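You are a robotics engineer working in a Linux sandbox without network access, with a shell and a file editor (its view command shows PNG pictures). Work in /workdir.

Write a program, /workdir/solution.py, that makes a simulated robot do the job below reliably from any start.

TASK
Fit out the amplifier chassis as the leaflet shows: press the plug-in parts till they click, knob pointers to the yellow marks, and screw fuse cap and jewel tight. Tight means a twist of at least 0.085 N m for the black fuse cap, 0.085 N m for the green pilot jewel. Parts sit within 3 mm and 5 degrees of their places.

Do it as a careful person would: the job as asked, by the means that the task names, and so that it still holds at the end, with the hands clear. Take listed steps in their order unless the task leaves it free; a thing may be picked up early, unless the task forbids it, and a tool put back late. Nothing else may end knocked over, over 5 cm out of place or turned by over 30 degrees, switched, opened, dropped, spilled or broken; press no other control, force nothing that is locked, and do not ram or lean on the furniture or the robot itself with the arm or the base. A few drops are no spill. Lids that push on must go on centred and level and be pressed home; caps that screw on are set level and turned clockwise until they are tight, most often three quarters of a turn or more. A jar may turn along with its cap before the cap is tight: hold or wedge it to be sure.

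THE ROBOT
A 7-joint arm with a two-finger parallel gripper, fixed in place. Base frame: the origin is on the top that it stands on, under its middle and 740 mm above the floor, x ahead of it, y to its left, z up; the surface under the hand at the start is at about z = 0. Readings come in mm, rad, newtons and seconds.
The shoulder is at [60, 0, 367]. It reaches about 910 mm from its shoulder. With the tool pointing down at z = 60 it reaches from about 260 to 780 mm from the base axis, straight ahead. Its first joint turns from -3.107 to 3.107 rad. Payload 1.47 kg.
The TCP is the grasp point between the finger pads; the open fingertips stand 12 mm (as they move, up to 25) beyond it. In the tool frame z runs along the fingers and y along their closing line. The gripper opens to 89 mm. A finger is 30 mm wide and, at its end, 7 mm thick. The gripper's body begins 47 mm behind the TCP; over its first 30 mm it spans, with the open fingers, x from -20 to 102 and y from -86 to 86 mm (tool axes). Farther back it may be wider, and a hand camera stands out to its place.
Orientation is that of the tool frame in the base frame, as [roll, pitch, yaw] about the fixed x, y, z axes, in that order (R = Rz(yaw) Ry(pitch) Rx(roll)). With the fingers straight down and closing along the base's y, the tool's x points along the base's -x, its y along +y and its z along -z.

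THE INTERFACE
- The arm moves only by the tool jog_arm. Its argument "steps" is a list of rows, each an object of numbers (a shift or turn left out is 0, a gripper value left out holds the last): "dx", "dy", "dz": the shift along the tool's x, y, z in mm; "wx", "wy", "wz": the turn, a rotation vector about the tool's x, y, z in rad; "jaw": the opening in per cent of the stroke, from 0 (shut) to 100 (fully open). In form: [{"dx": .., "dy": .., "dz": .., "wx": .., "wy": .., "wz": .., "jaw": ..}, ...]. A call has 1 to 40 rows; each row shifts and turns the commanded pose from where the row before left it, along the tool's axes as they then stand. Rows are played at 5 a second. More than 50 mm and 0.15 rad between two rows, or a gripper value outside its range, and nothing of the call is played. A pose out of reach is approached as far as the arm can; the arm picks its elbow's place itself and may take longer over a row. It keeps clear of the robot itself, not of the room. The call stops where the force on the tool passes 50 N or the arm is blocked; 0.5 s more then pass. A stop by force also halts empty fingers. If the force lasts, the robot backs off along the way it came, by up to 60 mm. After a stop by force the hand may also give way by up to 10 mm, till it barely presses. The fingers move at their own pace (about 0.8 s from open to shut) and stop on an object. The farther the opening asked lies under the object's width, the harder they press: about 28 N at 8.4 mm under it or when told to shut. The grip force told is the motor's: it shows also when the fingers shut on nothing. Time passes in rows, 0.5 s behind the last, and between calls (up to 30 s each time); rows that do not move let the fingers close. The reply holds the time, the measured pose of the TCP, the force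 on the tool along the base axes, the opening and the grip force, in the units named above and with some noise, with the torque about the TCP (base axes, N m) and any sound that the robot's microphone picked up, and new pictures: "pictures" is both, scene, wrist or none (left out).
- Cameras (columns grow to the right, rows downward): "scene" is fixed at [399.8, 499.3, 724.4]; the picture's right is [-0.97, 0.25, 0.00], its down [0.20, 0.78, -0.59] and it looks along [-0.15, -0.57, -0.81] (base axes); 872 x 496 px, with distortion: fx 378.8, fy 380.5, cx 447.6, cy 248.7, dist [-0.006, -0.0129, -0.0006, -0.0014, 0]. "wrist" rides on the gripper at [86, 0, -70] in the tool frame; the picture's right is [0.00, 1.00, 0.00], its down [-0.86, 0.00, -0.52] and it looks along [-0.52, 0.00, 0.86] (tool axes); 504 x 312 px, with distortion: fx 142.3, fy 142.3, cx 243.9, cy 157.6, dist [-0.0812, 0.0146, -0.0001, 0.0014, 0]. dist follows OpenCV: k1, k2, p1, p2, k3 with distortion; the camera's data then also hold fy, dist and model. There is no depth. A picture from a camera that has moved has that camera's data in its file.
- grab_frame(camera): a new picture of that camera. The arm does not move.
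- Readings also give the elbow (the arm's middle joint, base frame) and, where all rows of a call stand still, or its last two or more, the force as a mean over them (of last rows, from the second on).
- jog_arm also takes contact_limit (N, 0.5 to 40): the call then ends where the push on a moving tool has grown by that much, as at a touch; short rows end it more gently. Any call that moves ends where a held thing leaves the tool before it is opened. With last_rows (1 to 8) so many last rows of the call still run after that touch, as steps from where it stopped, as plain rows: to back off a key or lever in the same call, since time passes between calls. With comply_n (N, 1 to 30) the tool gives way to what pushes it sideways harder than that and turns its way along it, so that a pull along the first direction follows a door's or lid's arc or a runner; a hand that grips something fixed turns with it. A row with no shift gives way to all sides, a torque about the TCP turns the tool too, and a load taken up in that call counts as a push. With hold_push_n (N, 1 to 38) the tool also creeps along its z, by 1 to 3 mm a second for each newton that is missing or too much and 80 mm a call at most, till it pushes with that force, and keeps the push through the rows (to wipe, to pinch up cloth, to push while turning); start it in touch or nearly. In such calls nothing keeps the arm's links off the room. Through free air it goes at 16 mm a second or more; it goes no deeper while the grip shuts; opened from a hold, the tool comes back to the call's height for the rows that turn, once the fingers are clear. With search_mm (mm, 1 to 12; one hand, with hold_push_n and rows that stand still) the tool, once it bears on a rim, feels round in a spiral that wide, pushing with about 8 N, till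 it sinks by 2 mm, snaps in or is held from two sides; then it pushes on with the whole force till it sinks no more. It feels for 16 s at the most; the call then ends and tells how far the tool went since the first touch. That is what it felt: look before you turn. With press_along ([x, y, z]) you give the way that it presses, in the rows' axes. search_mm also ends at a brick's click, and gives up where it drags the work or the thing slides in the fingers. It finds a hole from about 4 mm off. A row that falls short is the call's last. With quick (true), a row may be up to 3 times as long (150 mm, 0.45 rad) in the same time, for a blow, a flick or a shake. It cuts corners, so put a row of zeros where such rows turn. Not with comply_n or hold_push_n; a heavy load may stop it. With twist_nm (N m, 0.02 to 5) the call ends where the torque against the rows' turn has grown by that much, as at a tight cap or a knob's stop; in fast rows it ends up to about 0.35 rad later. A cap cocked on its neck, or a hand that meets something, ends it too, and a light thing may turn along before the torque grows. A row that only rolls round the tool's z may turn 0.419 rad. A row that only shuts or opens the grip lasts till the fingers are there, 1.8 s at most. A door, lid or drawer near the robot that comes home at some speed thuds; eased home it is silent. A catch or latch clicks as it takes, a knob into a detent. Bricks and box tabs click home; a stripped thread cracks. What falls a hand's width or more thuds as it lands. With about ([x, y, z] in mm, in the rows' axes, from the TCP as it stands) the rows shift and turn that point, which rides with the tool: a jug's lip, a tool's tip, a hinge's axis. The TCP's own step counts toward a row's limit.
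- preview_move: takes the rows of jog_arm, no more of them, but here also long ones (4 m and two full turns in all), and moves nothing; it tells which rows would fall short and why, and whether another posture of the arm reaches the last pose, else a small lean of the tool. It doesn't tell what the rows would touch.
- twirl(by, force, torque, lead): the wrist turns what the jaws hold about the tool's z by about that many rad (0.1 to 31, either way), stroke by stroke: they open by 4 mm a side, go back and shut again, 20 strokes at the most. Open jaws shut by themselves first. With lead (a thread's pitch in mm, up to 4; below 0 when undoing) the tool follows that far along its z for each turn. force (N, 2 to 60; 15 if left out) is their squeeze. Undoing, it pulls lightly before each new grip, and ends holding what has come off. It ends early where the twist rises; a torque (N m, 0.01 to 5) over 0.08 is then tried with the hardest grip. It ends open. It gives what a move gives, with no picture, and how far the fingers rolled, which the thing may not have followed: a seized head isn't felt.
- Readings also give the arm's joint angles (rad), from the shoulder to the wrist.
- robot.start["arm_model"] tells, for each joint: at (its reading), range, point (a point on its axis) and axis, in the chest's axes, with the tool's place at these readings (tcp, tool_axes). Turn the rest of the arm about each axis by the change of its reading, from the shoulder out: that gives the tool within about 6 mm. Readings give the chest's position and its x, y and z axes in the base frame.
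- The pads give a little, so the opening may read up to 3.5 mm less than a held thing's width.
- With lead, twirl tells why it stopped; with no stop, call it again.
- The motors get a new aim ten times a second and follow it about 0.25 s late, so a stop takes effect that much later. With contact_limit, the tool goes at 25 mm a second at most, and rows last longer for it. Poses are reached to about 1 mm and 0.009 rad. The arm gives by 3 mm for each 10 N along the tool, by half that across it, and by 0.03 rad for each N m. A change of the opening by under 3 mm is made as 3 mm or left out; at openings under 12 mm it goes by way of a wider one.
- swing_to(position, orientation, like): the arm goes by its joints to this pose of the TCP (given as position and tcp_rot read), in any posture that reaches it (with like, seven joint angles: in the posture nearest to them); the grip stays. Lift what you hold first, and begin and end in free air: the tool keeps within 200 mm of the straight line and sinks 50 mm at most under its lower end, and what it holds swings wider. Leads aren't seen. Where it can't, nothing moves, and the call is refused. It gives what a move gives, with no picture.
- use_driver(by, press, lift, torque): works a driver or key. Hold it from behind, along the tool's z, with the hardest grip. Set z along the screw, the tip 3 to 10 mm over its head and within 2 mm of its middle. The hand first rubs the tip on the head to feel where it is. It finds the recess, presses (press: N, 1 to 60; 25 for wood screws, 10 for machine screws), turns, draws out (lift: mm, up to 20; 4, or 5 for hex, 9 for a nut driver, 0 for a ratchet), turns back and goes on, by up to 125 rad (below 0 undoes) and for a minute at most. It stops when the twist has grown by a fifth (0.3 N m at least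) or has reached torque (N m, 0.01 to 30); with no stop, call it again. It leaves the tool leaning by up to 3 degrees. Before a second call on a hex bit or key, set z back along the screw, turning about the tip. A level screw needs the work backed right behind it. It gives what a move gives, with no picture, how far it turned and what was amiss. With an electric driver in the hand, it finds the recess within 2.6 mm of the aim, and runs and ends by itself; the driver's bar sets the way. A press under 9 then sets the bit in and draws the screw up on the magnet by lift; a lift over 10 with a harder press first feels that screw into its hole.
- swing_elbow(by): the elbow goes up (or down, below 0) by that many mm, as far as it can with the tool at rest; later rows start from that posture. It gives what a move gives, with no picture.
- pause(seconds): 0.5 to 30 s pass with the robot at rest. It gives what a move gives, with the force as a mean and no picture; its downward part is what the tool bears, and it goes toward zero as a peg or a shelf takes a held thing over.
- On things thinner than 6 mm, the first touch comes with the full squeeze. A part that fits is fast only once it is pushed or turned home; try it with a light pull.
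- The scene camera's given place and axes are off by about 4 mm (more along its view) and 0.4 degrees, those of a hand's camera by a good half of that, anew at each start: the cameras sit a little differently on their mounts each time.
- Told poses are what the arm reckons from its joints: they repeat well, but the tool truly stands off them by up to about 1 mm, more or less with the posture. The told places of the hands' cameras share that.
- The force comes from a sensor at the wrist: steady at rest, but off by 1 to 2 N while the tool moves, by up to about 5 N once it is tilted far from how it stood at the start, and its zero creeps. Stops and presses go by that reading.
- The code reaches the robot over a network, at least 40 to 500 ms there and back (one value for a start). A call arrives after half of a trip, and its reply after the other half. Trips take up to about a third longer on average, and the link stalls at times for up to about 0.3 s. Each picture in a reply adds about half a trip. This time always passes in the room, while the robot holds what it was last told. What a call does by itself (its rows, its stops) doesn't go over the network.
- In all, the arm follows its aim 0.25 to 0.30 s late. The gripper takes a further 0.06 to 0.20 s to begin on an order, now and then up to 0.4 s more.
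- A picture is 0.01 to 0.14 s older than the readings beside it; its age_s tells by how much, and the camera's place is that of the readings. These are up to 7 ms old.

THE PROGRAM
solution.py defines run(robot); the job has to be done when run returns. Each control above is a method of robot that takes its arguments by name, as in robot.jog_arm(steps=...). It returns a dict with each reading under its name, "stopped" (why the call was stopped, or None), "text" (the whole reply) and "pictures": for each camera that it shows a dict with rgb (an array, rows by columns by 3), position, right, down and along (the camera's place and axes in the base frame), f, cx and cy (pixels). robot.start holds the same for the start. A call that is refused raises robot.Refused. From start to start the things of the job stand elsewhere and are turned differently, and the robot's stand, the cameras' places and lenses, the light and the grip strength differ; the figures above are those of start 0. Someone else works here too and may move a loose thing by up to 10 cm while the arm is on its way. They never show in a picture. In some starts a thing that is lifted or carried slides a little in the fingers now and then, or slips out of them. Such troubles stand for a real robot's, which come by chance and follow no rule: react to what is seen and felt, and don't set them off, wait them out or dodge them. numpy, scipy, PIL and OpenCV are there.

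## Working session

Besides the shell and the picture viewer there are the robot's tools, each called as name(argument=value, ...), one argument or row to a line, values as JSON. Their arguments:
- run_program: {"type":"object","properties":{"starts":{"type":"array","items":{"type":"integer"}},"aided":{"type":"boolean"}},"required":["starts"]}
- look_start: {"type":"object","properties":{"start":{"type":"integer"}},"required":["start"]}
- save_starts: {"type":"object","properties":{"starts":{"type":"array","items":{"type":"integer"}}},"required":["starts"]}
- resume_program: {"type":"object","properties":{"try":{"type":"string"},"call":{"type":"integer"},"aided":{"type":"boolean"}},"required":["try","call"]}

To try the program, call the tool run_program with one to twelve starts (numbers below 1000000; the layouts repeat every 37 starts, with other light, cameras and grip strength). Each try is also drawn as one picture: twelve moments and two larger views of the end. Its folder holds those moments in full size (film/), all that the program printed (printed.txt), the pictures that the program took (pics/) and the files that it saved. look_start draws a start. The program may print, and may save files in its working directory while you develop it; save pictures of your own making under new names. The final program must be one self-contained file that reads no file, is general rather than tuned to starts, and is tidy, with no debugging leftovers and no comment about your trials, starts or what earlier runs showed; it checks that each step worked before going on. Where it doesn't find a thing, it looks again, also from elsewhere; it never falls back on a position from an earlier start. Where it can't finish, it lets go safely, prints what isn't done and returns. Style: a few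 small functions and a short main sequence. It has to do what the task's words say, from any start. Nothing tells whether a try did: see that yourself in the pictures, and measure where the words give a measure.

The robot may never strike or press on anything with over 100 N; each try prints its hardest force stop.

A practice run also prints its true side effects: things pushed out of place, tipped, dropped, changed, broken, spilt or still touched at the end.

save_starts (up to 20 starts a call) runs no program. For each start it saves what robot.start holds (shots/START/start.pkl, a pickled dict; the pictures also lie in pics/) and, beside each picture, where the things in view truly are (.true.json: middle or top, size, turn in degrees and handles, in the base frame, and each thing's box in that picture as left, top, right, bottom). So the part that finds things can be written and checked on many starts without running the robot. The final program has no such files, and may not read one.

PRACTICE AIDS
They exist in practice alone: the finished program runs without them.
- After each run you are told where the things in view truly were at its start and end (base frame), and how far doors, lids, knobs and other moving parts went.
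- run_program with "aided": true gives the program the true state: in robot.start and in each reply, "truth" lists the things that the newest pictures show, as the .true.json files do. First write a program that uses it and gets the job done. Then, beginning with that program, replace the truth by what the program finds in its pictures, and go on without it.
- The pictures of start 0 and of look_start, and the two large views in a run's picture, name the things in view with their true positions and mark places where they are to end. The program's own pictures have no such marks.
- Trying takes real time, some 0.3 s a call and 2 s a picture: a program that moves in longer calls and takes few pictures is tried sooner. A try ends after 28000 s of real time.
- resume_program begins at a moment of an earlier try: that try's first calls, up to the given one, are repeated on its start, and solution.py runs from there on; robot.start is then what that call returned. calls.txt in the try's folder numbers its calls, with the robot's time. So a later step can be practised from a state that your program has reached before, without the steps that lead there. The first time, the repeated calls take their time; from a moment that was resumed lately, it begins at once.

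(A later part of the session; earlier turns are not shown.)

```bash
cd /workdir; wc -l src/*.py; cat src/a_geom.py src/b_arm.py src/c_view.py
```

```text
   156 src/a_geom.py
   265 src/b_arm.py
   112 src/c_view.py
    83 src/d_chassis.py
    70 src/e_parts.py
   102 src/f_bench.py
   146 src/g_sight.py
   221 src/h_plan.py
   167 src/i_shop.py
   339 src/j_job.py
   194 src/z_weights.py
  1855 total
import base64
import functools
import io
import itertools
import lzma
from types import SimpleNamespace

import cv2
import numpy as np
from numpy.lib.stride_tricks import sliding_window_view
from scipy.optimize import least_squares
from scipy.spatial.transform import Rotation
from scipy.special import softmax

# ---------------------------------------------------------------- geometry

UP, SKEW = np.array([0.0, 0.0, 1.0]), np.array([0.61, 0.53, 0.59])
CHANCE = np.random.default_rng(0)


def vec(*values):
    return np.array(values, float)


def norm(v):
    return np.sqrt(dot(v, v))


def dot(a, b):
    return np.einsum("...i,...i->...", a, b)


def unit(v):
    return v / np.maximum(norm(v), 1e-9)[..., None]


def wrap(angle):
    return (angle + np.pi) % (2 * np.pi) - np.pi


def heading(angle):
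    """The level unit vector at this angle from the base's x."""
    return np.stack([np.cos(angle), np.sin(angle), np.zeros(np.shape(angle))], -1)


def turn(axis, angle):
    """Rotation matrices about x, y or z (axis 0, 1 or 2)."""
    j, k = (axis + 1) % 3, (axis + 2) % 3
    R = np.zeros(np.shape(angle) + (3, 3))
    R[..., axis, axis] = 1
    R[..., j, j] = R[..., k, k] = np.cos(angle)
    R[..., k, j], R[..., j, k] = np.sin(angle), -np.sin(angle)
    return R


def frame(z, x):
    """Rotation matrices with this z axis and an x axis as near as can be to x."""
    z = unit(z)
    x = unit(x - z * dot(x, z)[..., None])
    return np.stack(np.broadcast_arrays(x, np.cross(z, x), z), -1)


def rotvec(R):
    return Rotation.from_matrix(R).as_rotvec()


def rotation(v):
    return Rotation.from_rotvec(v).as_matrix()


def angle_between(a, b):
    return np.arctan2(norm(np.cross(a, b)), dot(a, b))


def grid(*axes):
    """All combinations of the values, one column for each axis."""
    return np.stack(np.meshgrid(*axes, indexing="ij"), -1).reshape(-1, len(axes)).astype(float)


def climb(score, starts, spread, rounds=10, tries=24):
    """Moves each row of starts to where score is highest nearby. Gives the rows and their scores."""
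    x, rng = starts, np.random.default_rng(0)
    for shrink in np.geomspace(1, 0.08, rounds):
        steps = shrink * spread * rng.normal(size=(len(x), tries // 2, x.shape[1]))
        trials = x[:, None] + np.concatenate([steps, -steps, 0 * steps[:, :1]], 1)
        scores = score(trials)
        best = np.take_along_axis(trials, np.argsort(-scores)[:, :4, None], 1)
        x = vec(0.5, 0.25, 0.15, 0.1) @ best
    return x, score(x[:, None])[:, 0]


class Place:
    """A level frame on the table."""

    def __init__(self, x, y, yaw):
        self.pose, self.R = vec(x, y, yaw), turn(2, yaw)

    def at(self, *local):
        return self.put(vec(*local))

    def put(self, points):
        return vec(*self.pose[:2], 0) + points @ self.R.T

    def take(self, points):
        return (points - vec(*self.pose[:2], 0)) @ self.R

    def box(self, centre, half):
        return Box(self.at(*centre), half, self.R)


class Box:
    def __init__(self, centre, half, R=np.eye(3)):
        self.centre, self.half, self.R = np.asarray(centre, float), np.asarray(half, float), R

    def distance(self, points):
        d = np.abs((points - self.centre) @ self.R) - self.half
        return norm(np.maximum(d, 0)) + np.minimum(d.max(-1), 0)

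    def hull(self):
        return self.centre + (grid(*[np.linspace(-1, 1, 9)] * 3) * self.half) @ self.R.T


class Cylinder:
    def __init__(self, foot, axis, length, radius):
        self.centre, self.axis = foot + axis * length / 2, axis
        self.half = vec(radius, length / 2)

    def distance(self, points):
        offset = points - self.centre
        along = offset @ self.axis
        a = np.sqrt(np.maximum(dot(offset, offset) - along ** 2, 0)) - self.half[0]
        b = np.abs(along) - self.half[1]
        return np.hypot(np.maximum(a, 0), np.maximum(b, 0)) + np.minimum(np.maximum(a, b), 0)

    def hull(self):
        rim = self.half[0] * heading(np.arange(16) * np.pi / 8) @ frame(self.axis, SKEW).T
        return self.centre + np.concatenate([rim - self.half[1] * self.axis, rim + self.half[1] * self.axis])


def clearance(balls, solids, far=40.0):
    """Least gap between sets of balls (..., n, [x, y, z, radius]) and the solids."""
    points, radii = balls[..., :3].reshape(-1, *balls.shape[-2:-1], 3), balls[..., 3].reshape(-1, balls.shape[-2])
    gap = np.full(radii.shape[0], float(far))
    low, high, reach = points.min(0, initial=1e4), points.max(0, initial=-1e4), radii.max(0, initial=0) + far
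    for solid in solids:
        near = norm(np.clip(solid.centre, low, high) - solid.centre) < norm(solid.half) + reach
        if near.any():
            gap = np.minimum(gap, (solid.distance(points[:, near]) - radii[:, near]).min(-1))
    return gap.reshape(balls.shape[:-2])


def carried(balls, p, R):
    """Balls given in a frame, placed at the poses (p, R) of that frame."""
    points = p[..., None, :] + balls[:, :3] @ np.swapaxes(R, -1, -2)
    return np.concatenate([points, np.broadcast_to(balls[:, 3:], points.shape[:-1] + (1,))], -1)


# ---------------------------------------------------------------- the robot's shape and motion

SHOULDER = vec(60, 0, 367)
UPPER_ARM, FOREARM, WRIST = vec(52.5, 0, 293), vec(-77.5, 0, 342.5), vec(-76, 0, 247)
STAND = [Box((5, 40, 85), (135, 170, 15)), Cylinder(vec(0, 0, 0), UP, 70, 110),
         Cylinder(vec(60, 0, 100), UP, 12, 64), Cylinder(vec(60, 0, 100), UP, 190, 48)]
TABLE = Box((0, 0, -50), (2000, 2000, 50))
POSTS = [Cylinder(vec(-100, 170, 100), UP, 900, 35), Cylinder(vec(60, 0, 100), UP, 190, 62)]
JOINT_GIVE, TOOL_GIVE = 1e-6 * vec(0.7, 1.2, 1.5, 1.1, 1.0, 0.9, 1.2), 0.26  # rad for each N mm, mm for each N
FULL_OPENING = 88.9
NOTHING = np.zeros((0, 4))
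PAD_WIDTH, PAD_LENGTH = 30.0, 37.0


def fingertip(opening):
    """How far the fingertips stand beyond the TCP."""
    return np.sqrt(55.0 ** 2 - (opening / 2 - 9) ** 2) - 30


@functools.cache
def hand_balls(opening):
    """The gripper and its camera as balls in the tool frame."""
    y, z = opening / 2, fingertip(opening)
    finger = [grid(np.linspace(-11.5, 11.5, 5), [y + 3.5], z - 3.5 - vec(0, 6, 13, 21, 29, 37), [3.5]),
              grid([-4, 4], [y + 9.5], [z - 12], [4.5]), grid([-3, 3], [y + 12], [z - 21], [6]),
              grid([0], [y + 13], [z - 31], [9]), grid([-8, 8], [y + 11], [z - 47], [8]),
              grid([0], [y + 19], [z - 44], [9]), grid([0], [y + 26], [z - 59], [9]),
              grid([0], [0.75 * y + 46], [-40 - 0.72 * y], [11])]
    body = [grid([-7, 6, 19], np.linspace(-41, 41, 5), [-61], [13]), grid([3, 13], [-31, 0, 31], [-84], [23]),
            grid([-7, 13], [-31, 0, 31], [-106], [23]), grid([0], [-12, 12], [-135, -160], [40]),
            grid([-46], [-12, 12], [-97, -113], [16]), grid([93], [0], [-85], [20]),
            grid([66], [0], [-104], [12]), grid([0], [0], [-200, -240], [48])]
    finger = np.concatenate(finger)
    return np.concatenate([finger, finger * (1, -1, 1, 1)] + body)


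def hand_clearance(opening, p, R, solids, far=40.0):
    """The gap between the hand and the solids at each of many poses."""
    return np.concatenate([clearance(carried(hand_balls(opening), p[i:i + 400], R[i:i + 400]), solids, far)
                           for i in range(0, len(p) + 1, 400)])


def forward(q):
    """The tool's pose, and the arm's links as balls, at joint angles q."""
    R3 = turn(2, q[..., 0]) @ turn(1, q[..., 1]) @ turn(2, q[..., 2])
    R4 = R3 @ turn(1, q[..., 3])
    R6 = R4 @ turn(2, q[..., 4]) @ turn(1, q[..., 5])
    elbow = SHOULDER + R3 @ UPPER_ARM
    wrist = elbow + R4 @ FOREARM
    links = [carried(grid([0], [0], [-100], [62]), elbow, R3), carried(grid([0], [-45, 45], [0], [58]), elbow, R3),
             carried(grid([0], [0], [-260, -180, -100], [52]), wrist, R4),
             carried(grid([0], [-40, 40], [0], [50]), wrist, R6)]
    return wrist + R6 @ WRIST, R6 @ turn(2, q[..., 6] + np.pi), np.concatenate(links, -2)


def postures(p, R, limits, q7=np.linspace(-2.95, 2.95, 60)):
    """All joint angles that give this tool pose, over a range of angles of the last joint."""
    R6 = R @ turn(2, -q7 - np.pi)
    span = p - R6 @ WRIST - SHOULDER
    d, l1, l2 = norm(span), norm(UPPER_ARM), norm(FOREARM)
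    sx, sz = dot(span, R6[..., 0]), dot(span, R6[..., 2])
    with np.errstate(invalid="ignore"):
        q4 = np.arccos((d * d - l1 * l1 - l2 * l2) / (2 * l1 * l2))
        q4 += np.arctan2(UPPER_ARM[0], UPPER_ARM[2]) - np.arctan2(FOREARM[0], FOREARM[2])
        span4 = FOREARM + turn(1, -q4) @ UPPER_ARM
        spread = np.arccos(span4[:, 2] / np.hypot(sx, sz))
    found = []
    for side in (1, -1):
        q6 = wrap(-np.arctan2(sx, sz) - side * spread)
        R5 = R6 @ turn(1, -q6)
        q5 = wrap(np.arctan2(0, span4[:, 0]) - np.arctan2(dot(span, R5[..., 1]), dot(span, R5[..., 0])))
        R3 = R5 @ turn(2, -q5) @ turn(1, -q4)
        q1, q3 = np.arctan2(R3[:, 1, 2], R3[:, 0, 2]), np.arctan2(R3[:, 2, 1], -R3[:, 2, 0])
        q2 = np.arccos(np.clip(R3[:, 2, 2], -1, 1))
        found += [np.stack([q1, q2, q3, q4, q5, q6, q7], 1),
                  np.stack([wrap(q1 + np.pi), -q2, wrap(q3 + np.pi), q4, q5, q6, q7], 1)]
    q = np.concatenate(found)
    return q[((q > limits[0] + 0.06) & (q < limits[1] - 0.06)).all(1)]


def jacobian(q):
    """How the tool's place (in units of 300 mm) and turn follow from the joints."""
    p, R, _ = forward(np.concatenate([q[..., None, :], q[..., None, :] + 1e-4 * np.eye(7)], -2))
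    W = R[..., 1:, :, :] @ np.swapaxes(R[..., :1, :, :], -1, -2)
    spin = np.stack([W[..., 2, 1], W[..., 0, 2], W[..., 1, 0]], -1)
    return np.swapaxes(np.concatenate([(p[..., 1:, :] - p[..., :1, :]) / 300, spin], -1), -1, -2) / 1e-4


def row(shift, spin):
    return dict(zip(("dx", "dy", "dz", "wx", "wy", "wz"), map(float, [*shift, *spin])))


class Trouble(Exception):
    """A step did not go as planned."""


class Arm:
    def __init__(self, robot):
        self.robot = robot
        self.limits = np.array(robot.start["arm_model"]["range"]).T
        self.load, self.bias, self.barred = NOTHING, np.zeros(6), []
        self.clicked = self.bumped = False
        self.note(robot.start)

    def note(self, reply):
        self.reply, self.q = reply, vec(*reply["joint angles"])
        self.p, self.R = vec(*reply["position"]), Rotation.from_euler("xyz", reply["tcp_rot"]).as_matrix()
        self.opening, self.wrench = reply["opening"], np.r_[reply["contact_force"], reply["ft_torque"]]
        self.force, self.torque = np.split(self.wrench - self.bias, 2)
        self.clicked |= "snap" in reply.get("heard", "")
        self.bumped |= "passed its limit" in (reply["stopped"] or "")
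        if "out of reach" in reply.get("text", ""):
            self.barred.append((self.p, self.R))
        return reply

    def jog(self, rows, **options):
        return self.note(self.robot.jog_arm(steps=rows, **options))

    def line(self, p, R=None, step=30.0, rest=0, **options):
        """Moves the tool straight to a pose, by step mm a row, and rests there for some rows."""
        R = self.R if R is None else R
        spin = rotvec(self.R.T @ R)
        n = int(np.clip(np.ceil(max(norm(p - self.p) / step, norm(spin) / 0.12)), 1, 40 - rest))
        rows = [row((p - self.p) / n @ self.R @ rotation(spin * i / n), spin / n) for i in range(n)]
        return self.jog(rows + [{}] * rest, **options)

    def go(self, p, R=None, step=30.0):
        """Moves the tool straight to a pose in free air and checks that it got there."""
        for _ in range(2):
            if self.line(p, R, step, rest=1)["stopped"]:
                raise Trouble(f"the arm {self.reply['stopped']}")
            if norm(self.p - p) < 2:
                return
        raise Trouble("the arm fell short")

    def bear(self, force, p, R):
        """Pushes straight down with about this force while the tool stays over the pose (p, R).
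        The joints give under a load, and not only upward, so their aim is set against that."""
        J = jacobian(self.q) * vec(300, 300, 300, 1, 1, 1)[:, None]
        excess = self.force * (UP if force and self.opening < 2.5 else 1) - force * UP
        aim = ((J * JOINT_GIVE) @ J[:3].T + TOOL_GIVE * np.eye(6, 3)) @ excess
        aim += 0.7 * np.r_[(p - self.p) * (1, 1, 0), rotvec(R @ self.R.T)]
        return self.jog([row(aim[:3] @ self.R, aim[3:] @ self.R), {}, {}])

    def pushing(self, force):
        """The options of a call that keeps a downward push."""
        return dict(hold_push_n=force, press_along=(-UP @ self.R).tolist())

    def roll(self, angle, centre, step, rest=0, **options):
        """Turns the tool about the upright through centre, by step rad a row, and rests for some rows."""
        count, pivot = int(np.ceil(abs(angle) / step)), (centre - self.p) * (1, 1, 0) @ self.R
        return self.jog([row(0 * UP, UP @ self.R * angle / count)] * count + [{}] * rest, about=pivot.tolist(), **options)

    def ease(self):
        """Takes a push off."""
        for _ in range(3):
            if norm(self.force) > 3:
                self.bear(0, self.p, self.R)

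    def tare(self):
        """Takes the force and torque that show now, with nothing touched, for zero."""
        self.bias, self.force, self.torque = self.wrench, np.zeros(3), np.zeros(3)

    def twist(self, centre):
        """The torque on the tool about the upright through centre."""
        return self.torque[2] + np.cross(self.p - centre, self.force)[2] / 1000

    def jaws(self, opening):
        return self.jog([{"jaw": float(np.clip(100 * opening / FULL_OPENING, 0, 100))}])

    def body_clearance(self, q, solids, opening):
        """Gaps of the hand with its load, and of the links, to the solids and to the robot itself."""
        p, R, links = forward(q)
        hand = carried(np.concatenate([hand_balls(opening)[::2], hand_balls(opening)[-40:], self.load]), p, R)
        bulge = SHOULDER + (turn(2, q[..., :1]) @ vec(0, 30, -95))
        to_shoulder = (np.minimum(norm(hand[..., :3] - SHOULDER) - 103, norm(hand[..., :3] - bulge) - 124)
                       - hand[..., 3]).min(-1)
        to_forearm = (norm(hand[..., -40:, None, :3] - links[..., None, :5, :3])
                      - hand[..., -40:, None, 3] - links[..., None, :5, 3]).min((-1, -2))
        own = np.minimum(np.minimum(to_shoulder, to_forearm), clearance(hand, STAND + POSTS))
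        return clearance(hand, solids + [TABLE]), np.minimum(clearance(links, solids + STAND + POSTS[:1] + [TABLE]), own + 15)

    def posture_for(self, poses, solids, opening):
        """Joint angles at the first pose from which the arm can run through the others, and their cost."""
        path = [postures(*poses[0], self.limits)]
        if not len(path[0]) or any(norm(p - at) < 40 and norm(R - axes).max() < 0.3
                                   for p, R in poses for at, axes in self.barred):
            return None, np.inf
        cost = 0.12 * np.abs(path[0] - self.q).sum(1)
        for p, R in poses[1:]:
            nearby = postures(p, R, self.limits)
            if not len(nearby):
                return None, np.inf
            jump = norm(path[-1][:, None] - nearby)
            path.append(nearby[jump.argmin(1)])
            cost += jump.min(1) ** 2 + 10 * (jump.min(1) > 1.0)
        path = np.array(path)
        margin = np.minimum(path - self.limits[0], self.limits[1] - path).min((0, 2))
        weakest = np.linalg.svd(jacobian(path), compute_uv=False)[..., -1].min(0)
        gap = self.body_clearance(path, solids, opening)[1].min(0)
        elbow = forward(path)[2][..., 1:3, 2].mean((0, 2))
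        cost += 4 * np.maximum(0.4 - margin, 0) + 20 * np.maximum(0.15 - weakest, 0) + (660 - elbow) / 200
        cost += (40 - gap) / 30 + 10 * (gap < 15)
        return (path[0, cost.argmin()], cost.min()) if cost.min() < 10 else (None, np.inf)

    def route(self, goal, solids):
        """Joint waypoints to the goal along which nothing is touched; none if there is no such way."""
        ends = self.body_clearance(np.array([self.q, goal]), solids, self.opening)
        t = np.linspace(0, 1, 13)[:, None]

        def free(a, b):
            q = a[..., None, :] + t * (b - a)[..., None, :]
            hand, links = self.body_clearance(q, solids, self.opening)
            away = np.minimum(norm(q - self.q), norm(q - goal))
            need = np.minimum(25, np.clip(ends[0].min() - 1, 0, 9) + 40 * away)
            p, R, _ = forward(q)
            upturn = R[..., 2, 2].max(-1) - R[..., [0, -1], 2, 2].max(-1)
            stray = norm(p - p[..., :1, :] - t * (p[..., -1:, :] - p[..., :1, :])).max(-1)
            sink = np.minimum(p[..., 0, 2], p[..., -1, 2]) - p[..., 2].min(-1)
            tame = (stray < 170) & (sink < 40) & (upturn < 0.25) & (R[..., 2, 2].max(-1) < -0.1)
            return tame & ((hand > need) & (links > min(ends[1].min() - 1, 25))).all(-1)

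        if free(self.q, goal):
            return [goal]
        for spread in np.repeat([0.12, 0.25, 0.45, 0.7], 2):
            for share in (vec(0.5), vec(0.2, 0.8), vec(0.05, 0.5, 0.95)):
                bend = spread * (CHANCE.normal(size=(40, 1, 7)) + 0.4 * CHANCE.normal(size=(40, len(share), 7)))
                vias = np.clip(self.q + share[:, None] * (goal - self.q) + bend, *(self.limits + [[0.1], [-0.1]]))
                ways = np.concatenate([np.tile(self.q, (40, 1, 1)), vias, np.tile(goal, (40, 1, 1))], 1)
                for i in range(len(share) + 1):
                    ways = ways[free(ways[:, i], ways[:, i + 1])] if len(ways) else ways
                if len(ways):
                    return list(min(ways, key=lambda way: norm(np.diff(way, axis=0)).sum())[1:])
        return []

    def leg(self, q, splits=3):
        """Goes straight by the joints to a posture, in pieces if it is refused as a whole. Tells whether it did."""
        p, R, _ = forward(q)
        try:
            self.note(self.robot.swing_to(position=p.tolist(), like=q.tolist(),
                                          orientation=Rotation.from_matrix(R).as_euler("xyz").tolist()))
        except self.robot.Refused:
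            return splits > 0 and self.leg((self.q + q) / 2, splits - 1) and self.leg(q, splits - 1)
        if self.reply["stopped"]:
            raise Trouble(f"the arm {self.reply['stopped']}")
        return True

    def retreat(self):
        """Lifts the hand out of close quarters, to where it is easily turned."""
        outward = (self.p - SHOULDER) * (1, 1, 0)
        self.line(self.p + 60 * UP, step=15, contact_limit=10)
        self.line(vec(*self.p[:2], 340) + unit(outward) * (np.clip(norm(outward), 330, 600) - norm(outward)))

    def swing(self, goal, solids):
        """Goes to a posture, round the solids. Tells whether it did."""
        for _ in range(3):
            way = self.route(goal, solids)
            if way and all(map(self.leg, way)):
                return True
            if self.p[2] < 320:
                self.retreat()
            elif not way:
                break
        return False

# ---------------------------------------------------------------- pictures

DECK_TOP, BLOCK_FACE, PRINT, CLOTH, FIRST_KIND = range(1, 6)


def network(rgb, channels, layers, outputs, weights):
    """Runs a small convolutional network over a picture; its outputs are maps. The layers are
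    b: a residual block, d: down to half the size, u: up again. The weights are signed bytes, packed."""
    stream = io.BytesIO(lzma.decompress(base64.b85decode("".join(weights.split()))))

    def take(*shape):
        return np.frombuffer(stream.read(np.prod(shape)), np.int8).reshape(shape) / np.float32(48)

    tones = np.log((np.pad(rgb, ((1, 1), (1, 1), (0, 0)), "edge") + np.float32(8)) / 128)
    tones = tones @ np.float32([[-1.2, 4.8, 0], [-0.4, -8.4, 1.5], [1.6, 3.6, 0]]) + np.float32([1.2, 0, 0])
    x = np.tensordot(sliding_window_view(tones, (4, 4), (0, 1))[::2, ::2], take(3, 4, 4, channels), 3) + take(channels)
    skipped = []
    for layer in layers:
        if layer == "d":
            skipped.append(x)
            x = cv2.resize(x, None, fx=0.5, fy=0.5)
        elif layer == "u":
            x = (cv2.resize(x, None, fx=2, fy=2) + skipped.pop()) / 2
        else:
            hidden = np.maximum(np.tensordot(x, take(channels, channels), 1) + take(channels), 0)
            x = x + cv2.merge([cv2.filter2D(plane, -1, take(3, 3), borderType=cv2.BORDER_CONSTANT)
                               for plane in cv2.split(hidden)])
    return np.tensordot(x, take(channels, outputs), 1) + take(outputs)


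class View:
    """A picture with its camera. mount corrects the camera's given place and axes."""

    def __init__(self, picture, mount=np.zeros(6)):
        self.rgb = picture["rgb"].astype(np.uint8)
        self.told_p = vec(*picture["position"])
        self.told_R = Rotation.from_matrix(vec(picture["right"], picture["down"], picture["along"]).T).as_matrix()
        self.f, self.middle = vec(picture["f"], picture.get("fy", picture["f"])), vec(picture["cx"], picture["cy"])
        self.dist, self.size = vec(*picture["dist"]), vec(*self.rgb.shape[1::-1])
        self.clear = np.ones(self.rgb.shape[:2], np.uint8)
        self.remount(mount)
        self.read()

    def read(self):
        """Notes, as bytes, the chance of each class at each pixel, and the lead of each kind of part over them."""
        height, width = self.clear.shape
        maps = network(np.pad(self.rgb, ((0, -height % 16), (0, -width % 16), (0, 0)), "edge"), **CLASS_NET)
        chances = np.moveaxis(softmax(cv2.resize(maps, None, fx=2, fy=2)[:height, :width], -1), -1, 0).copy()
        self.classes = np.uint8(255 * chances[:FIRST_KIND])
        leads = np.arctanh(0.9 * (chances[FIRST_KIND:] - chances[:FIRST_KIND].sum(0)))
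        self.evidence = dict(zip(KINDS, np.uint8(128.5 + 86 * leads)))

    def remount(self, mount):
        self.mount, self.p, self.R = mount, self.told_p + self.told_R @ mount[:3], self.told_R @ rotation(mount[3:])

    def project(self, points):
        """Columns and rows of points; points outside the field of view land outside the picture."""
        local = (points - self.p.astype(points.dtype)) @ self.R.astype(points.dtype)
        depth = np.maximum(local[..., 2], 1e-3)
        x, y = local[..., 0] / depth, local[..., 1] / depth
        k1, k2, p1, p2, k3, fx, fy, cx, cy = np.r_[self.dist, self.f, self.middle].tolist()
        r2 = np.minimum(x * x + y * y, 1.3 * float(norm(self.size / 2 / self.f)) ** 2)
        gain = 1 + r2 * (k1 + r2 * (k2 + r2 * k3)) + 2 * (p1 * np.clip(y, -3, 3) + p2 * np.clip(x, -3, 3))
        return np.stack([(x * gain + p2 * r2) * fx + cx, (y * gain + p1 * r2) * fy + cy], -1)

    def pick(self, image, points):
        """Values of an image of this picture's size where the points show, zero outside it."""
        return sample(image, self.project(points))

    def outline(self, points, grow=0):
        """A mask of the pixels that the hull of the points covers, grown by some pixels."""
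        mask = np.zeros_like(self.clear)
        ahead = points[unit(points - self.p) @ self.R[:, 2] > 0.15]
        if len(ahead) > 2:
            corners = cv2.convexHull(np.round(self.project(ahead)).astype(np.int32))
            cv2.fillConvexPoly(mask, corners, 1)
            if grow:
                cv2.polylines(mask, [corners], True, 1, 2 * grow)
        return mask > 0

    def hide(self, balls):
        """Marks what these balls cover as not to be trusted."""
        for ball in balls[(balls[:, :3] - self.p) @ self.R[:, 2] > balls[:, 3]]:
            sight = frame(ball[:3] - self.p, self.R[:, 0])
            self.clear[self.outline(ball[:3] + (ball[3] + 2) * heading(np.arange(12) * np.pi / 6) @ sight.T)] = 0


def sample(image, pixels):
    flat = np.clip(pixels, -9, 9999).astype(np.float32).reshape(-1, 2)
    rows = np.concatenate([flat, np.zeros((1024 - len(flat) % 1024, 2), np.float32)]).reshape(-1, 1024, 2)
    values = cv2.remap(image, rows, None, cv2.INTER_LINEAR)
    return values.reshape((-1,) + image.shape[2:])[:len(flat)].reshape(pixels.shape[:-1] + image.shape[2:])


def disc(radius):
    return cv2.getStructuringElement(cv2.MORPH_ELLIPSE, (2 * radius + 1,) * 2)


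def sheet(xs, ys, z):
    """A level sheet of points, x growing to the right and y downward."""
    return np.stack(np.broadcast_arrays(xs, ys[:, None], z), -1)


def overhead(views, label, points):
    """The chance of a class at the points, the nearest views counting most."""
    total, weights = 0, 1e-12
    for view in views:
        pixels = view.project(points.astype(np.float32))
        weight = sample(view.clear, pixels) * (200 / norm(points - view.p)) ** 6
        total, weights = total + weight * sample(view.classes[label], pixels), weights + weight
    return np.float32(total / weights / 255)
```

```bash
cd /workdir; cat src/d_chassis.py src/e_parts.py src/f_bench.py src/g_sight.py
```

```text
# ---------------------------------------------------------------- the chassis

DECK = 52.0
PREAMPS = [(-155, -2), (-100, -2), (-45, -2)]
OUTPUTS, RECTIFIER = [(-68, 65), (-3, 65)], (64, 65)
CLAMPS, LINK = [(22, -4), (87, -4)], (152, -10)
SHAFTS, PILOT, FUSE = [(-155, -70), (-100, -70), (-45, -70), (10, -70)], (85, -70), (152, -70)


def ring(inner, outer):
    return lambda x, y: np.abs(np.hypot(x, y) - (inner + outer) / 2) < (outer - inner) / 2, outer + 3, outer + 3


def word(width):
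    return lambda x, y: (np.abs(x) < width / 2) & (np.abs(y) < 2.25), width / 2 + 3, 5.25


ARROW = lambda x, y: (y < 3) & (np.abs(x) < (y + 6) / 2), 7.5, 7.5
MARKS = ([(vec(x, y, DECK + 7.3), ring(6.5, 13)) for x, y in PREAMPS]
         + [(vec(x, y, DECK + 12.6), ring(10, 17.5)) for x, y in OUTPUTS]
         + [(vec(x, y, DECK + 14), ring(15.7, 18.5)) for x, y in CLAMPS]
         + [(vec(x, y + 22.05, DECK), ARROW) for x, y in SHAFTS]
         + [(vec(x - 0.55, y - below, DECK), word(width)) for (x, y), below, width in zip(
             PREAMPS + OUTPUTS + [RECTIFIER, LINK] + SHAFTS + [PILOT, FUSE],
             [22.9] * 3 + [24.95] * 3 + [21.3] + [21.05] * 6, (27, 27, 27, 26, 26, 31, 14, 17, 19, 28, 29, 18, 17))])


def rough_chassis(views):
    """The chassis' place from pictures taken high above it, or None. Its back is toward the leaflet."""
    cells = sheet(np.arange(-500, 900, 4.0), np.arange(-800, 800, 4.0), DECK)
    deck = cv2.morphologyEx(np.uint8(overhead(views, DECK_TOP, cells) > 0.5), cv2.MORPH_OPEN, disc(2))
    deck = cv2.morphologyEx(cv2.morphologyEx(deck, cv2.MORPH_CLOSE, disc(3)), cv2.MORPH_OPEN, disc(4))
    count, labels, stats, _ = cv2.connectedComponentsWithStats(deck)
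    if count < 2:
        return None
    middle, size, angle = cv2.minAreaRect(np.float32(cells[labels == 1 + stats[1:, 4].argmax(), :2]))
    if np.abs(np.sort(size) - (200, 380)).max() > 35:
        return None
    places = [Place(*middle, np.radians(angle + 90 * (size[1] > size[0]) + flip)) for flip in (0, 180)]
    behind = grid(np.arange(-200, 200, 20), np.arange(230, 330, 20), [DECK])
    return max(places, key=lambda place: overhead(views, PRINT, place.put(behind)).mean())


def sight_mark(view, place, mark, reach):
    """The pixel at which a mark shows within reach mm of where it is expected, or None."""
    (centre, (inside, half_x, half_y)), n = mark, int(2 * reach)
    xs, ys = (np.arange(-int(2 * half) - n, int(2 * half) + n + 1) / 2 for half in (half_x, half_y))
    pixels = view.project(place.put(centre + sheet(xs, ys, 0)))
    blur = 0.8 / min(norm(pixels[0, 1] - pixels[0, 0]), norm(pixels[1, 0] - pixels[0, 0]))
    if blur > 3.6 or sample(view.clear, pixels[n:-n, n:-n]).min() < 1:
        return None
    pattern = cv2.GaussianBlur(inside(*np.meshgrid(xs, ys)).astype(np.float32), (0, 0), blur)[n:-n, n:-n]
    match = cv2.matchTemplate(sample(view.rgb[..., 0].astype(np.float32), pixels), pattern, cv2.TM_CCOEFF_NORMED)
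    row, column = np.unravel_index(match.argmax(), match.shape)
    if not (0 < row < 2 * n and 0 < column < 2 * n and match.max() > 0.78):
        return None
    peak = [i - n + (a - c) / (a - 2 * b + c) / 2
            for i, (a, b, c) in ((column, match[row, column - 1:column + 2]), (row, match[row - 1:row + 2, column]))]
    return view.project(place.put(centre + vec(*peak, 0) / 2))


def fit_chassis(views, place, reaches=(4, 2.5), calibrate=False):
    """The chassis' place from its marks, with the camera's mount if asked, and the number of marks that agree."""
    guess, mount, start = place.pose, views[0].mount, place.pose
    for reach in reaches:
        sights = [[(mark[0], pixel) for mark in MARKS
                   if (pixel := sight_mark(view, Place(*guess), mark, reach)) is not None] for view in views]
        if sum(map(len, sights)) < 3:
            return place, 0

        def misses(x):
            for view in views:
                view.remount(x[3:] if calibrate else mount)
            miss = [view.project(Place(*x[:3]).put(np.array([s[0] for s in seen]))) - [s[1] for s in seen]
                    for view, seen in zip(views, sights) if seen]
            return np.r_[(x[:3] - start) * (0.01, 0.01, 3), x[3:] * vec(0.1, 0.1, 0.1, 50, 50, 50)[:len(x) - 3],
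                         np.concatenate(miss).ravel()]

        fit = least_squares(misses, np.r_[guess, views[0].mount] if calibrate else guess, loss="cauchy", f_scale=0.5,
                            x_scale="jac")
        guess, miss = fit.x[:3], misses(fit.x)[len(fit.x):].reshape(-1, 2)
    return Place(*guess), int((norm(miss) < 0.8).sum())

# ---------------------------------------------------------------- the parts


class Kind:
    """A round part. profile gives its radius at some heights over its foot; grip is the height down to which the
    fingers reach when it is fitted, tilt that of its axis when it lies, sunk its depth in a block's hole,
    and rise how far it is lifted to clear its socket."""

    def __init__(self, name, profile, grip, tilt=90, sunk=0, rise=42):
        self.name, self.grip, self.tilt, self.sunk, self.rise = name, grip, np.radians(tilt), sunk, rise
        self.corners = vec((0, 0), *profile, (profile[-1][0], 0))
        self.length, self.radius = self.corners.max(0)
        self.spans = [(a[0], b[0], max(a[1], b[1])) for a, b in zip(self.corners, self.corners[1:]) if b[0] > a[0]]
        heights = np.r_[self.corners[1:-1, 0], np.linspace(0.01, self.length - 0.01, 2 + int(self.length / 14))]
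        radii = np.r_[self.corners[1:-1, 1], np.interp(heights[len(profile):], *self.corners.T)]
        self.skin = (heading(np.arange(12) * np.pi / 6)[:, None] * radii[:, None]
                     + np.outer(heights - self.length / 2, UP)).reshape(-1, 3)

    def drop(self, axes):
        """How far its lowest point lies under its middle."""
        rise = axes[..., 2:]
        return (self.corners[:, 1] * np.sqrt(np.abs(1 - rise ** 2)) - (self.corners[:, 0] - self.length / 2) * rise).max(-1)

    @functools.cache
    def surface(self, count):
        """Points spread over the part as it shows from +x, measured from its middle, and their normals,
        which are as long as the area that they stand for."""
        steps, t = np.diff(self.corners, axis=0), (np.arange(400) + 0.5) / 400
        line, slope = self.corners[:-1, None] + t[:, None] * steps[:, None], unit(steps)
        facing = np.where(np.abs(slope[:, 1]) < 0.15, 0.5, 1)
        area = np.cumsum(2 * np.pi * line[..., 1] * (facing * norm(steps))[:, None] / len(t))
        piece, i = np.divmod(np.searchsorted(area, (np.arange(count) + 0.5) / count * area[-1]), len(t))
        outward = heading(wrap(2.39996 * np.arange(count)) * facing[piece])
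        points = outward * line[piece, i, 1:] + np.outer(line[piece, i, 0] - self.length / 2, UP)
        normals = outward * slope[piece, :1] - np.outer(slope[piece, 1], UP)
        return np.float32(points), np.float32(normals * area[-1] / count)


KINDS = OUTPUT_VALVE, RECTIFIER_VALVE, CAPACITOR, PREAMP_VALVE, CAN, LINK_PLUG, CARTRIDGE, FUSE_CAP, BULB, JEWEL, KNOB = (
    Kind("output valve", [(0, 9.5), (12, 9.5), (12, 16), (36, 16), (78, 15.3), (88, 11), (93, 1)], 55, sunk=12),
    Kind("rectifier valve", [(0, 9.5), (12, 9.5), (12, 16), (36, 16), (45, 14.5), (66, 18.7), (86, 14), (95, 10), (99, 1)],
         54, tilt=86, sunk=12),
    Kind("capacitor", [(0, 15), (62, 15)], 38),
    Kind("preamp valve", [(0, 6), (7, 6), (8, 10.5), (46, 10.5), (53, 7), (59, 1)], 24, sunk=7),
    Kind("screening can", [(0, 14.4), (64, 14.4)], 40, rise=78),
    Kind("link plug", [(0, 6), (7, 6), (7, 12), (25, 12)], 11, sunk=7),
    Kind("fuse", [(0, 3.2), (32, 3.2)], 21.5, sunk=13),
    Kind("fuse cap", [(0, 10.3), (28, 10.3)], 10),
    Kind("pilot bulb", [(0, 4.5), (12, 4.5), (17, 5.4), (22, 4), (24, 1)], 14, sunk=12),
    Kind("jewel", [(0, 12.4), (17, 12.4), (22, 11), (27, 7), (29, 1)], 6),
    Kind("knob", [(0, 14), (3, 14), (3, 11.3), (19, 10.5)], 6, tilt=99))


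class Part:
    def __init__(self, kind, middle, axis=UP):
        self.kind, self.middle, self.axis, self.sureness = kind, middle, axis, 1.0

    def at(self, height):
        return self.middle + np.multiply.outer(height - self.kind.length / 2, self.axis)

    def solids(self):
        return [Cylinder(self.at(low), self.axis, high - low, radius) for low, high, radius in self.kind.spans]

    def hull(self):
        return self.middle + self.kind.skin @ frame(self.axis, SKEW).T

    def balls(self):
        radius = min(self.kind.radius, self.kind.length / 2)
        return np.c_[self.at(np.linspace(radius, self.kind.length - radius, 5)), np.full(5, self.kind.radius)]

# ---------------------------------------------------------------- the bench round the chassis

BLOCK_TOP, BLOCK_HALF = 18.0, vec(85, 125)
HOLES = [[(PREAMP_VALVE, x, 28, 7.5) for x in (-57, 0, 57)],
         [(OUTPUT_VALVE, -57, 92, 11), (OUTPUT_VALVE, 0, 92, 11), (RECTIFIER_VALVE, 57, 92, 11),
          (LINK_PLUG, -57, -33, 7.5), (CARTRIDGE, -57, -93, 4), (BULB, 0, -93, 5.3)]]


class Heap:
    """A crumpled cloth, given by a mask of its footprint over a grid of 4 mm from corner."""

    def __init__(self, mask, place, corner):
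        self.place, self.corner = place, corner
        self.map = 4 * (cv2.distanceTransform(1 - mask, cv2.DIST_L2, 5) - cv2.distanceTransform(mask, cv2.DIST_L2, 5))
        cells = place.put(np.c_[12 * np.argwhere(mask[::3, ::3])[:, ::-1] + corner, np.full(mask[::3, ::3].sum(), 18)])
        self.balls = np.c_[cells, np.full(len(cells), 9)]
        self.centre, self.half = cells.mean(0), np.ptp(cells, axis=0) * 0.7 + 80 * UP

    def distance(self, points):
        cells = np.clip((self.place.take(points)[..., :2] - self.corner) / 4, 0, vec(*self.map.shape[::-1]) - 1)
        return np.maximum(sample(self.map, cells) + np.maximum(points[..., 2] - 30, 0) / 2, points[..., 2] - 105)


def fit_border(image, axes, corner, start, half, edges):
    """The place of a rectangle that is lighter than its surroundings in a map with 2 mm cells from corner.
    edges are the outward directions of the sides that count."""
    t = np.linspace(-0.97, 0.97, 40)[:, None]
    rim = np.concatenate([(edge + t * vec(-edge[1], edge[0])) * half for edge in vec(*edges)])
    outward = np.repeat(vec(*edges), len(t), 0)

    def contrast(poses, reach):
        R = turn(2, poses[..., 2])[..., :2, :2]
        values = [sample(image, (poses[..., None, :2] + (rim + k * outward) @ np.swapaxes(R, -1, -2) - corner) / 2)
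                  for k in np.linspace(-reach, reach, 6)]
        return np.tanh(sum(values[:3]) - sum(values[3:])).mean(-1)

    poses = vec(*start, 0) + grid([-20, 20], [-60, -20, 20, 60], [0])
    for reach in (25, 8, 3):
        poses, scores = climb(lambda x: contrast(x, reach), poses, vec(0.6, 0.6, 0.003) * reach)
    x, y, yaw = poses[scores.argmax()]
    return Place(*axes.at(x, y, 0)[:2], axes.pose[2] + yaw), scores.max()


def leaflet_solids(front):
    """The tent-shaped leaflet whose front edge lies along the x of this place."""
    lean = turn(0, np.radians(-29))
    return [Box(front.put(lean @ vec(0, 6, 152)), (218, 8, 155), front.R @ lean), front.box((0, 150, 55), (218, 88, 55))]


class Bench:
    """What stands on the table besides the parts: the chassis, two blocks, the leaflet and cloths."""

    def __init__(self, views, chassis):
        self.chassis, corner = chassis, vec(-680, -300)
        points = chassis.put(sheet(np.arange(corner[0], 680, 2), np.arange(corner[1], 460, 2), BLOCK_TOP))
        faces = overhead(views, BLOCK_FACE, points)
        blocks = [fit_border(faces, chassis, corner, (x, 20), BLOCK_HALF, [(1, 0), (-1, 0), (0, 1), (0, -1)])
                  for x in (-310, 310)]
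        front = fit_border(overhead(views, PRINT, points), chassis, corner, (0, 220), vec(210, 8), [(1, 0), (-1, 0), (0, -1)])
        self.blocks, self.scores = [block[0] for block in blocks], [blocks[0][1], blocks[1][1], front[1]]
        self.front = Place(*front[0].at(0, -17, 0)[:2], front[0].pose[2])
        self.leaflet = leaflet_solids(self.front)
        self.body = [chassis.box((0, 0, DECK / 2), (190, 100, DECK / 2)), chassis.box((-151, 65, 74), (28, 29, 24)),
                     chassis.box((148, 65, 77), (35, 31, 25))]
        points = points[::2, ::2]
        apart = clearance(np.dstack([points, 0 * points[..., 0]])[..., None, :], self.leaflet + self.body + STAND) > 5
        mask = cv2.morphologyEx(np.uint8(apart & (overhead(views, CLOTH, points) > 0.3)), cv2.MORPH_OPEN, disc(2))
        count, labels, stats, _ = cv2.connectedComponentsWithStats(mask)
        self.cloths = [Heap(cv2.morphologyEx(cv2.dilate(np.uint8(labels == i), disc(2)), cv2.MORPH_CLOSE, disc(8)), chassis, corner)
                       for i in range(1, count) if stats[i, 4] > 400]
        self.slabs = [block.box((0, 0, BLOCK_TOP / 2), (*BLOCK_HALF, BLOCK_TOP / 2)) for block in self.blocks]
        self.holes = [(kind, block.at(x, y, BLOCK_TOP), radius)
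                      for block, holes in zip(self.blocks, HOLES) for kind, x, y, radius in holes]
        self.sockets = [Cylinder(chassis.at(x, y, DECK), UP, height, radius) for places, height, radius in (
            (PREAMPS + [LINK], 8, 13), (OUTPUTS + [RECTIFIER], 13, 18), (CLAMPS, 14, 19), (SHAFTS, 17, 5),
            ([PILOT], 11, 11), ([FUSE], 18, 9)) for x, y in places]
        self.solids = self.body + self.slabs + self.leaflet + self.cloths
        self.ground = np.zeros((1000, 1000), np.float32)
        for solid in self.slabs + self.body + self.sockets:
            rim = solid.hull() - 1.5 * np.sign((solid.hull() - solid.centre) @ chassis.R) @ chassis.R.T
            corners = cv2.convexHull(np.int32(8 * (rim[:, :2] + 1000)))
            cv2.fillConvexPoly(self.ground, corners, solid.hull()[:, 2].max(), cv2.LINE_8, 4)

    def level(self, points):
        """The height of what lies under the points: table, block or chassis."""
        return sample(self.ground, (points[..., :2] + 1000) / 2)

    def headroom(self, view):
        """For each pixel, 255 less the height under which the bench's fittings or the hand hide things."""
        image = np.full_like(view.clear, 255)
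        for solid in sorted(self.slabs + self.body + self.sockets, key=lambda solid: solid.hull()[:, 2].max()):
            hull = solid.hull()
            image[view.outline(hull[hull[:, 2] > hull[:, 2].max() - 0.1])] = 255 - hull[:, 2].max()
        return image * view.clear

    def free_spots(self, near, solids):
        """Places on the table with room for a part and the hand, the best first."""
        spots = self.chassis.put(grid(np.arange(-500, 501, 20), np.arange(-190, 171, 20), [0]))
        room = clearance(np.c_[spots + 10 * UP, np.zeros(len(spots))][:, None], solids + STAND, 90)
        merit = room - 0.04 * norm(spots - near) - 0.2 * np.abs(norm(spots - SHOULDER * (1, 1, 0)) - 480)
        return spots[room > 52][thinned(spots[room > 52], merit[room > 52], 50, 8)]

# ---------------------------------------------------------------- finding parts


def axis_of(poses):
    """The axes of poses (x, y, tilt, azimuth)."""
    return heading(poses[..., 3]) * np.sin(poses[..., 2:3]) + UP * np.cos(poses[..., 2:3])


LEAN_GAIN, VOTE = 0.04, 0.1


def thinned(points, scores, apart, most):
    """Indices of the best points that keep apart from each other."""
    kept, left = [], np.argsort(-scores)
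    while len(left) and len(kept) < most:
        kept.append(left[0])
        left = left[norm(points[left] - points[left[0]]) > apart]
    return np.array(kept, int)


class Search:
    """A search for parts in some views. What is known to be there is struck out of them."""

    def __init__(self, views, bench, known=()):
        self.views, self.bench, self.rooms = views, bench, [bench.headroom(view) for view in views]
        self.struck = {kind: [room.copy() for room in self.rooms] for kind in KINDS}
        for part in known:
            self.strike(part)

    def strike(self, part):
        for view, room in zip(self.views, self.struck[part.kind]):
            room[view.outline(part.hull(), 1)] = 0

    def says(self, points):
        """How much each view has a say about each point."""
        around = points[:, None] + vec((9, 9, 9), (-9, -9, 9), (9, -9, 0), (-9, 9, 0))
        weights = np.array([(view.pick(room, around) + around[..., 2] > 255).mean(1)
                            * (200 / np.maximum(norm(points - view.p), 170)) ** 2.5
                            for view, room in zip(self.views, self.rooms)])
        weights *= weights > 0.15 * weights.max(0)
        return weights / (weights.sum(0) + 0.1)

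    def hint(self, kind, points, weights):
        """How far the views agree that this kind is at the points."""
        return sum(weight * (view.pick(view.evidence[kind], points) / 128 - 1) * (view.pick(room, points) > 0)
                   for view, room, weight in zip(self.views, self.struck[kind], weights))

    def support(self, kind, middles, axes, weights, count):
        """The area over which the views agree with parts in these poses (sets, poses, 3), less that over which
        they disagree; and the area that the parts show. Both are in units of the part's size."""
        local, normals = kind.surface(count)
        total, area = np.zeros((2,) + middles.shape[:-1])
        for view, room, weight in zip(self.views, self.struck[kind], weights):
            near = weight > 0
            if near.any():
                R, offsets = np.float32(frame(axes[near], view.p - middles[near])), np.float32(view.p - middles[near])
                points = np.float32(middles[near])[..., None, :] + local @ np.swapaxes(R, -1, -2)
                pixels = view.project(points)
                sight = offsets[..., None, :] @ R - local
                facing = np.maximum(dot(sight, normals), 0) / norm(sight) ** 3 * dot(offsets, offsets).mean(-1)[:, None, None]
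                shown = facing * np.clip(points[..., 2] + sample(room, pixels) - 254, 0, 1)
                values = sample(view.evidence[kind], pixels) / np.float32(128) - 1
                total[near] += weight[near, None] * dot(shown, values)
                area[near] += weight[near, None] * (facing + shown).sum(-1) / 2
        return vec(total, area) / (2 * kind.radius * kind.length)

    def rested(self, kind, poses):
        """Middles and axes of parts in these poses (x, y, tilt, azimuth) that rest on their lowest points."""
        axes, places = axis_of(poses), poses[..., :3] * (1, 1, 0)
        skin = np.float32(kind.skin) @ np.float32(np.swapaxes(frame(axes, np.cross(UP, heading(poses[..., 3]))), -1, -2))
        lowest = skin[..., 2].min(-1, keepdims=True)
        ground = self.bench.level(np.float32(places)[..., None, :] + skin) * (skin[..., 2] < lowest + 1.5)
        return places + UP * (ground.max(-1, keepdims=True) - lowest), axes

    def rate(self, part):
        part.score, area = self.support(part.kind, part.middle[None, None], part.axis[None, None],
                                        self.says(part.middle[None]), 300)[:, 0, 0]
        part.sureness, part.area, part.vote = part.score / (area + 0.1), area, self.vote(part)
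        part.score += VOTE * part.vote * area
        return part

    def vote(self, part):
        """How strongly the looks of a part's ends say that its axis points to its top rather than its foot."""
        steps, total, weights = np.linspace(-0.92, 0.92, 24) * (part.kind.radius + 5), 0, 0.5
        for side in (-1, 1):
            end = part.middle + side * (part.kind.length / 2 - 3) * part.axis
            for view, room in zip(self.views, self.rooms):
                axes = frame(view.p - end, side * part.axis)
                facing, points = axes[:, 2] @ part.axis * side, end + sheet(steps, steps, 0) @ axes.T
                shown = (view.pick(room, points) + points[..., 2] > 255)[6:-6, 6:-6].mean()
                if facing > -0.25 and shown > 0.6 and norm(view.p - end) < 300:
                    patch = cv2.remap(view.rgb, np.float32(view.project(points)), None, cv2.INTER_CUBIC)
                    weight = (0.4 + max(facing, 0)) * min(180 / norm(view.p - end), 1) ** 2
                    total += weight * side * network(patch, **END_NET)[..., KINDS.index(part.kind)].mean()
                    weights += weight
        return total / weights

    def settle(self, kind, poses):
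        """The parts near these poses that suit the views best: resting so, or leaning if that is clearly better."""
        def leaning(rows):
            axes = unit(rows[..., 3:])
            hover = rows[..., 2:3] - kind.drop(axes)[..., None] - (0, BLOCK_TOP, DECK)
            return self.support(kind, rows[..., :3], axes, weights, 120)[0] - 0.015 * np.abs(hover).min(-1)

        weights = self.says(self.rested(kind, poses)[0])
        poses, score = climb(lambda x: self.support(kind, *self.rested(kind, x), weights, 120)[0], poses, vec(4, 4, 0, 0.2), 8, 16)
        resting = np.hstack(self.rested(kind, poses))
        free, gain = climb(leaning, resting, vec(4, 4, 4, 0.25, 0.25, 0.25), 12, 20)
        tilted = np.abs(np.arccos(unit(free[:, 3:])[:, 2]) - poses[:, 2]) > 0.2
        return [self.rate(Part(kind, row[:3], unit(row[3:])))
                for row in np.where((tilted & (gain > score + LEAN_GAIN))[:, None], free, resting)]

    def in_hole(self, kind, centre):
        middle = centre + UP * (kind.length / 2 - kind.sunk)
        weights = self.says(middle[None] + UP * kind.sunk)
        found = climb(lambda x: self.support(kind, x, 0 * x + UP, weights, 300)[0], middle[None], vec(1.2, 1.2, 0), 6, 12)[0][0]
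        return self.rate(Part(kind, found if norm(found - middle) < 4 else middle))

    def candidates(self, kind, spots, most):
        """The likeliest parts of a kind at the spots, which lie on the ground."""
        holes = [self.in_hole(kind, centre) for holder, centre, _ in self.bench.holes
                 if holder is kind and norm(spots - centre).min() < 8]
        weights = self.says(spots + UP * kind.radius)
        hint = np.max([self.hint(kind, spots + UP * z, weights) for z in (kind.radius, kind.length / 2)], 0)
        best = thinned(spots[hint > -0.3], hint[hint > -0.3], kind.radius / 2, 12 * most)
        if not len(best):
            return holes
        spots, weights = spots[hint > -0.3][best], weights[:, hint > -0.3][:, best]
        ways = vec((0, 0), (np.pi, 0), *((kind.tilt, azimuth) for azimuth in np.arange(16) * np.pi / 8))
        poses = np.dstack(np.broadcast_arrays(*spots[:, :2].T[..., None], *ways.T))
        score, poses = self.support(kind, *self.rested(kind, poses), weights, 40)[0].ravel(), poses.reshape(-1, 4)
        poses = poses[thinned(np.c_[poses[:, :2], kind.length / 3 * axis_of(poses)], score, kind.length / 3, most)]
        flipped = np.c_[poses[:, :2], np.where(poses[:, 2] == kind.tilt, kind.tilt, np.pi - poses[:, 2]), poses[:, 3] + np.pi]
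        return holes + [part for part in self.settle(kind, np.r_[poses, flipped])
                        if not any(part.axis[2] > 0.9 and norm((part.middle - hole.middle)[:2]) < 6 for hole in holes)]

    def find(self, kind, count, area):
        """Up to count parts of a kind over the level points of area, best first."""
        options, found = self.candidates(kind, area + UP * self.bench.level(area)[:, None], 3 + 3 * count), []
        while options and len(found) < count:
            found.append(max(options, key=lambda part: part.score))
            self.strike(found[-1])
            options = [self.rate(part) for part in options
                       if len(found) < count and clearance(np.r_[part.middle, 0][None], found[-1].solids()) > 2]
        return found
```

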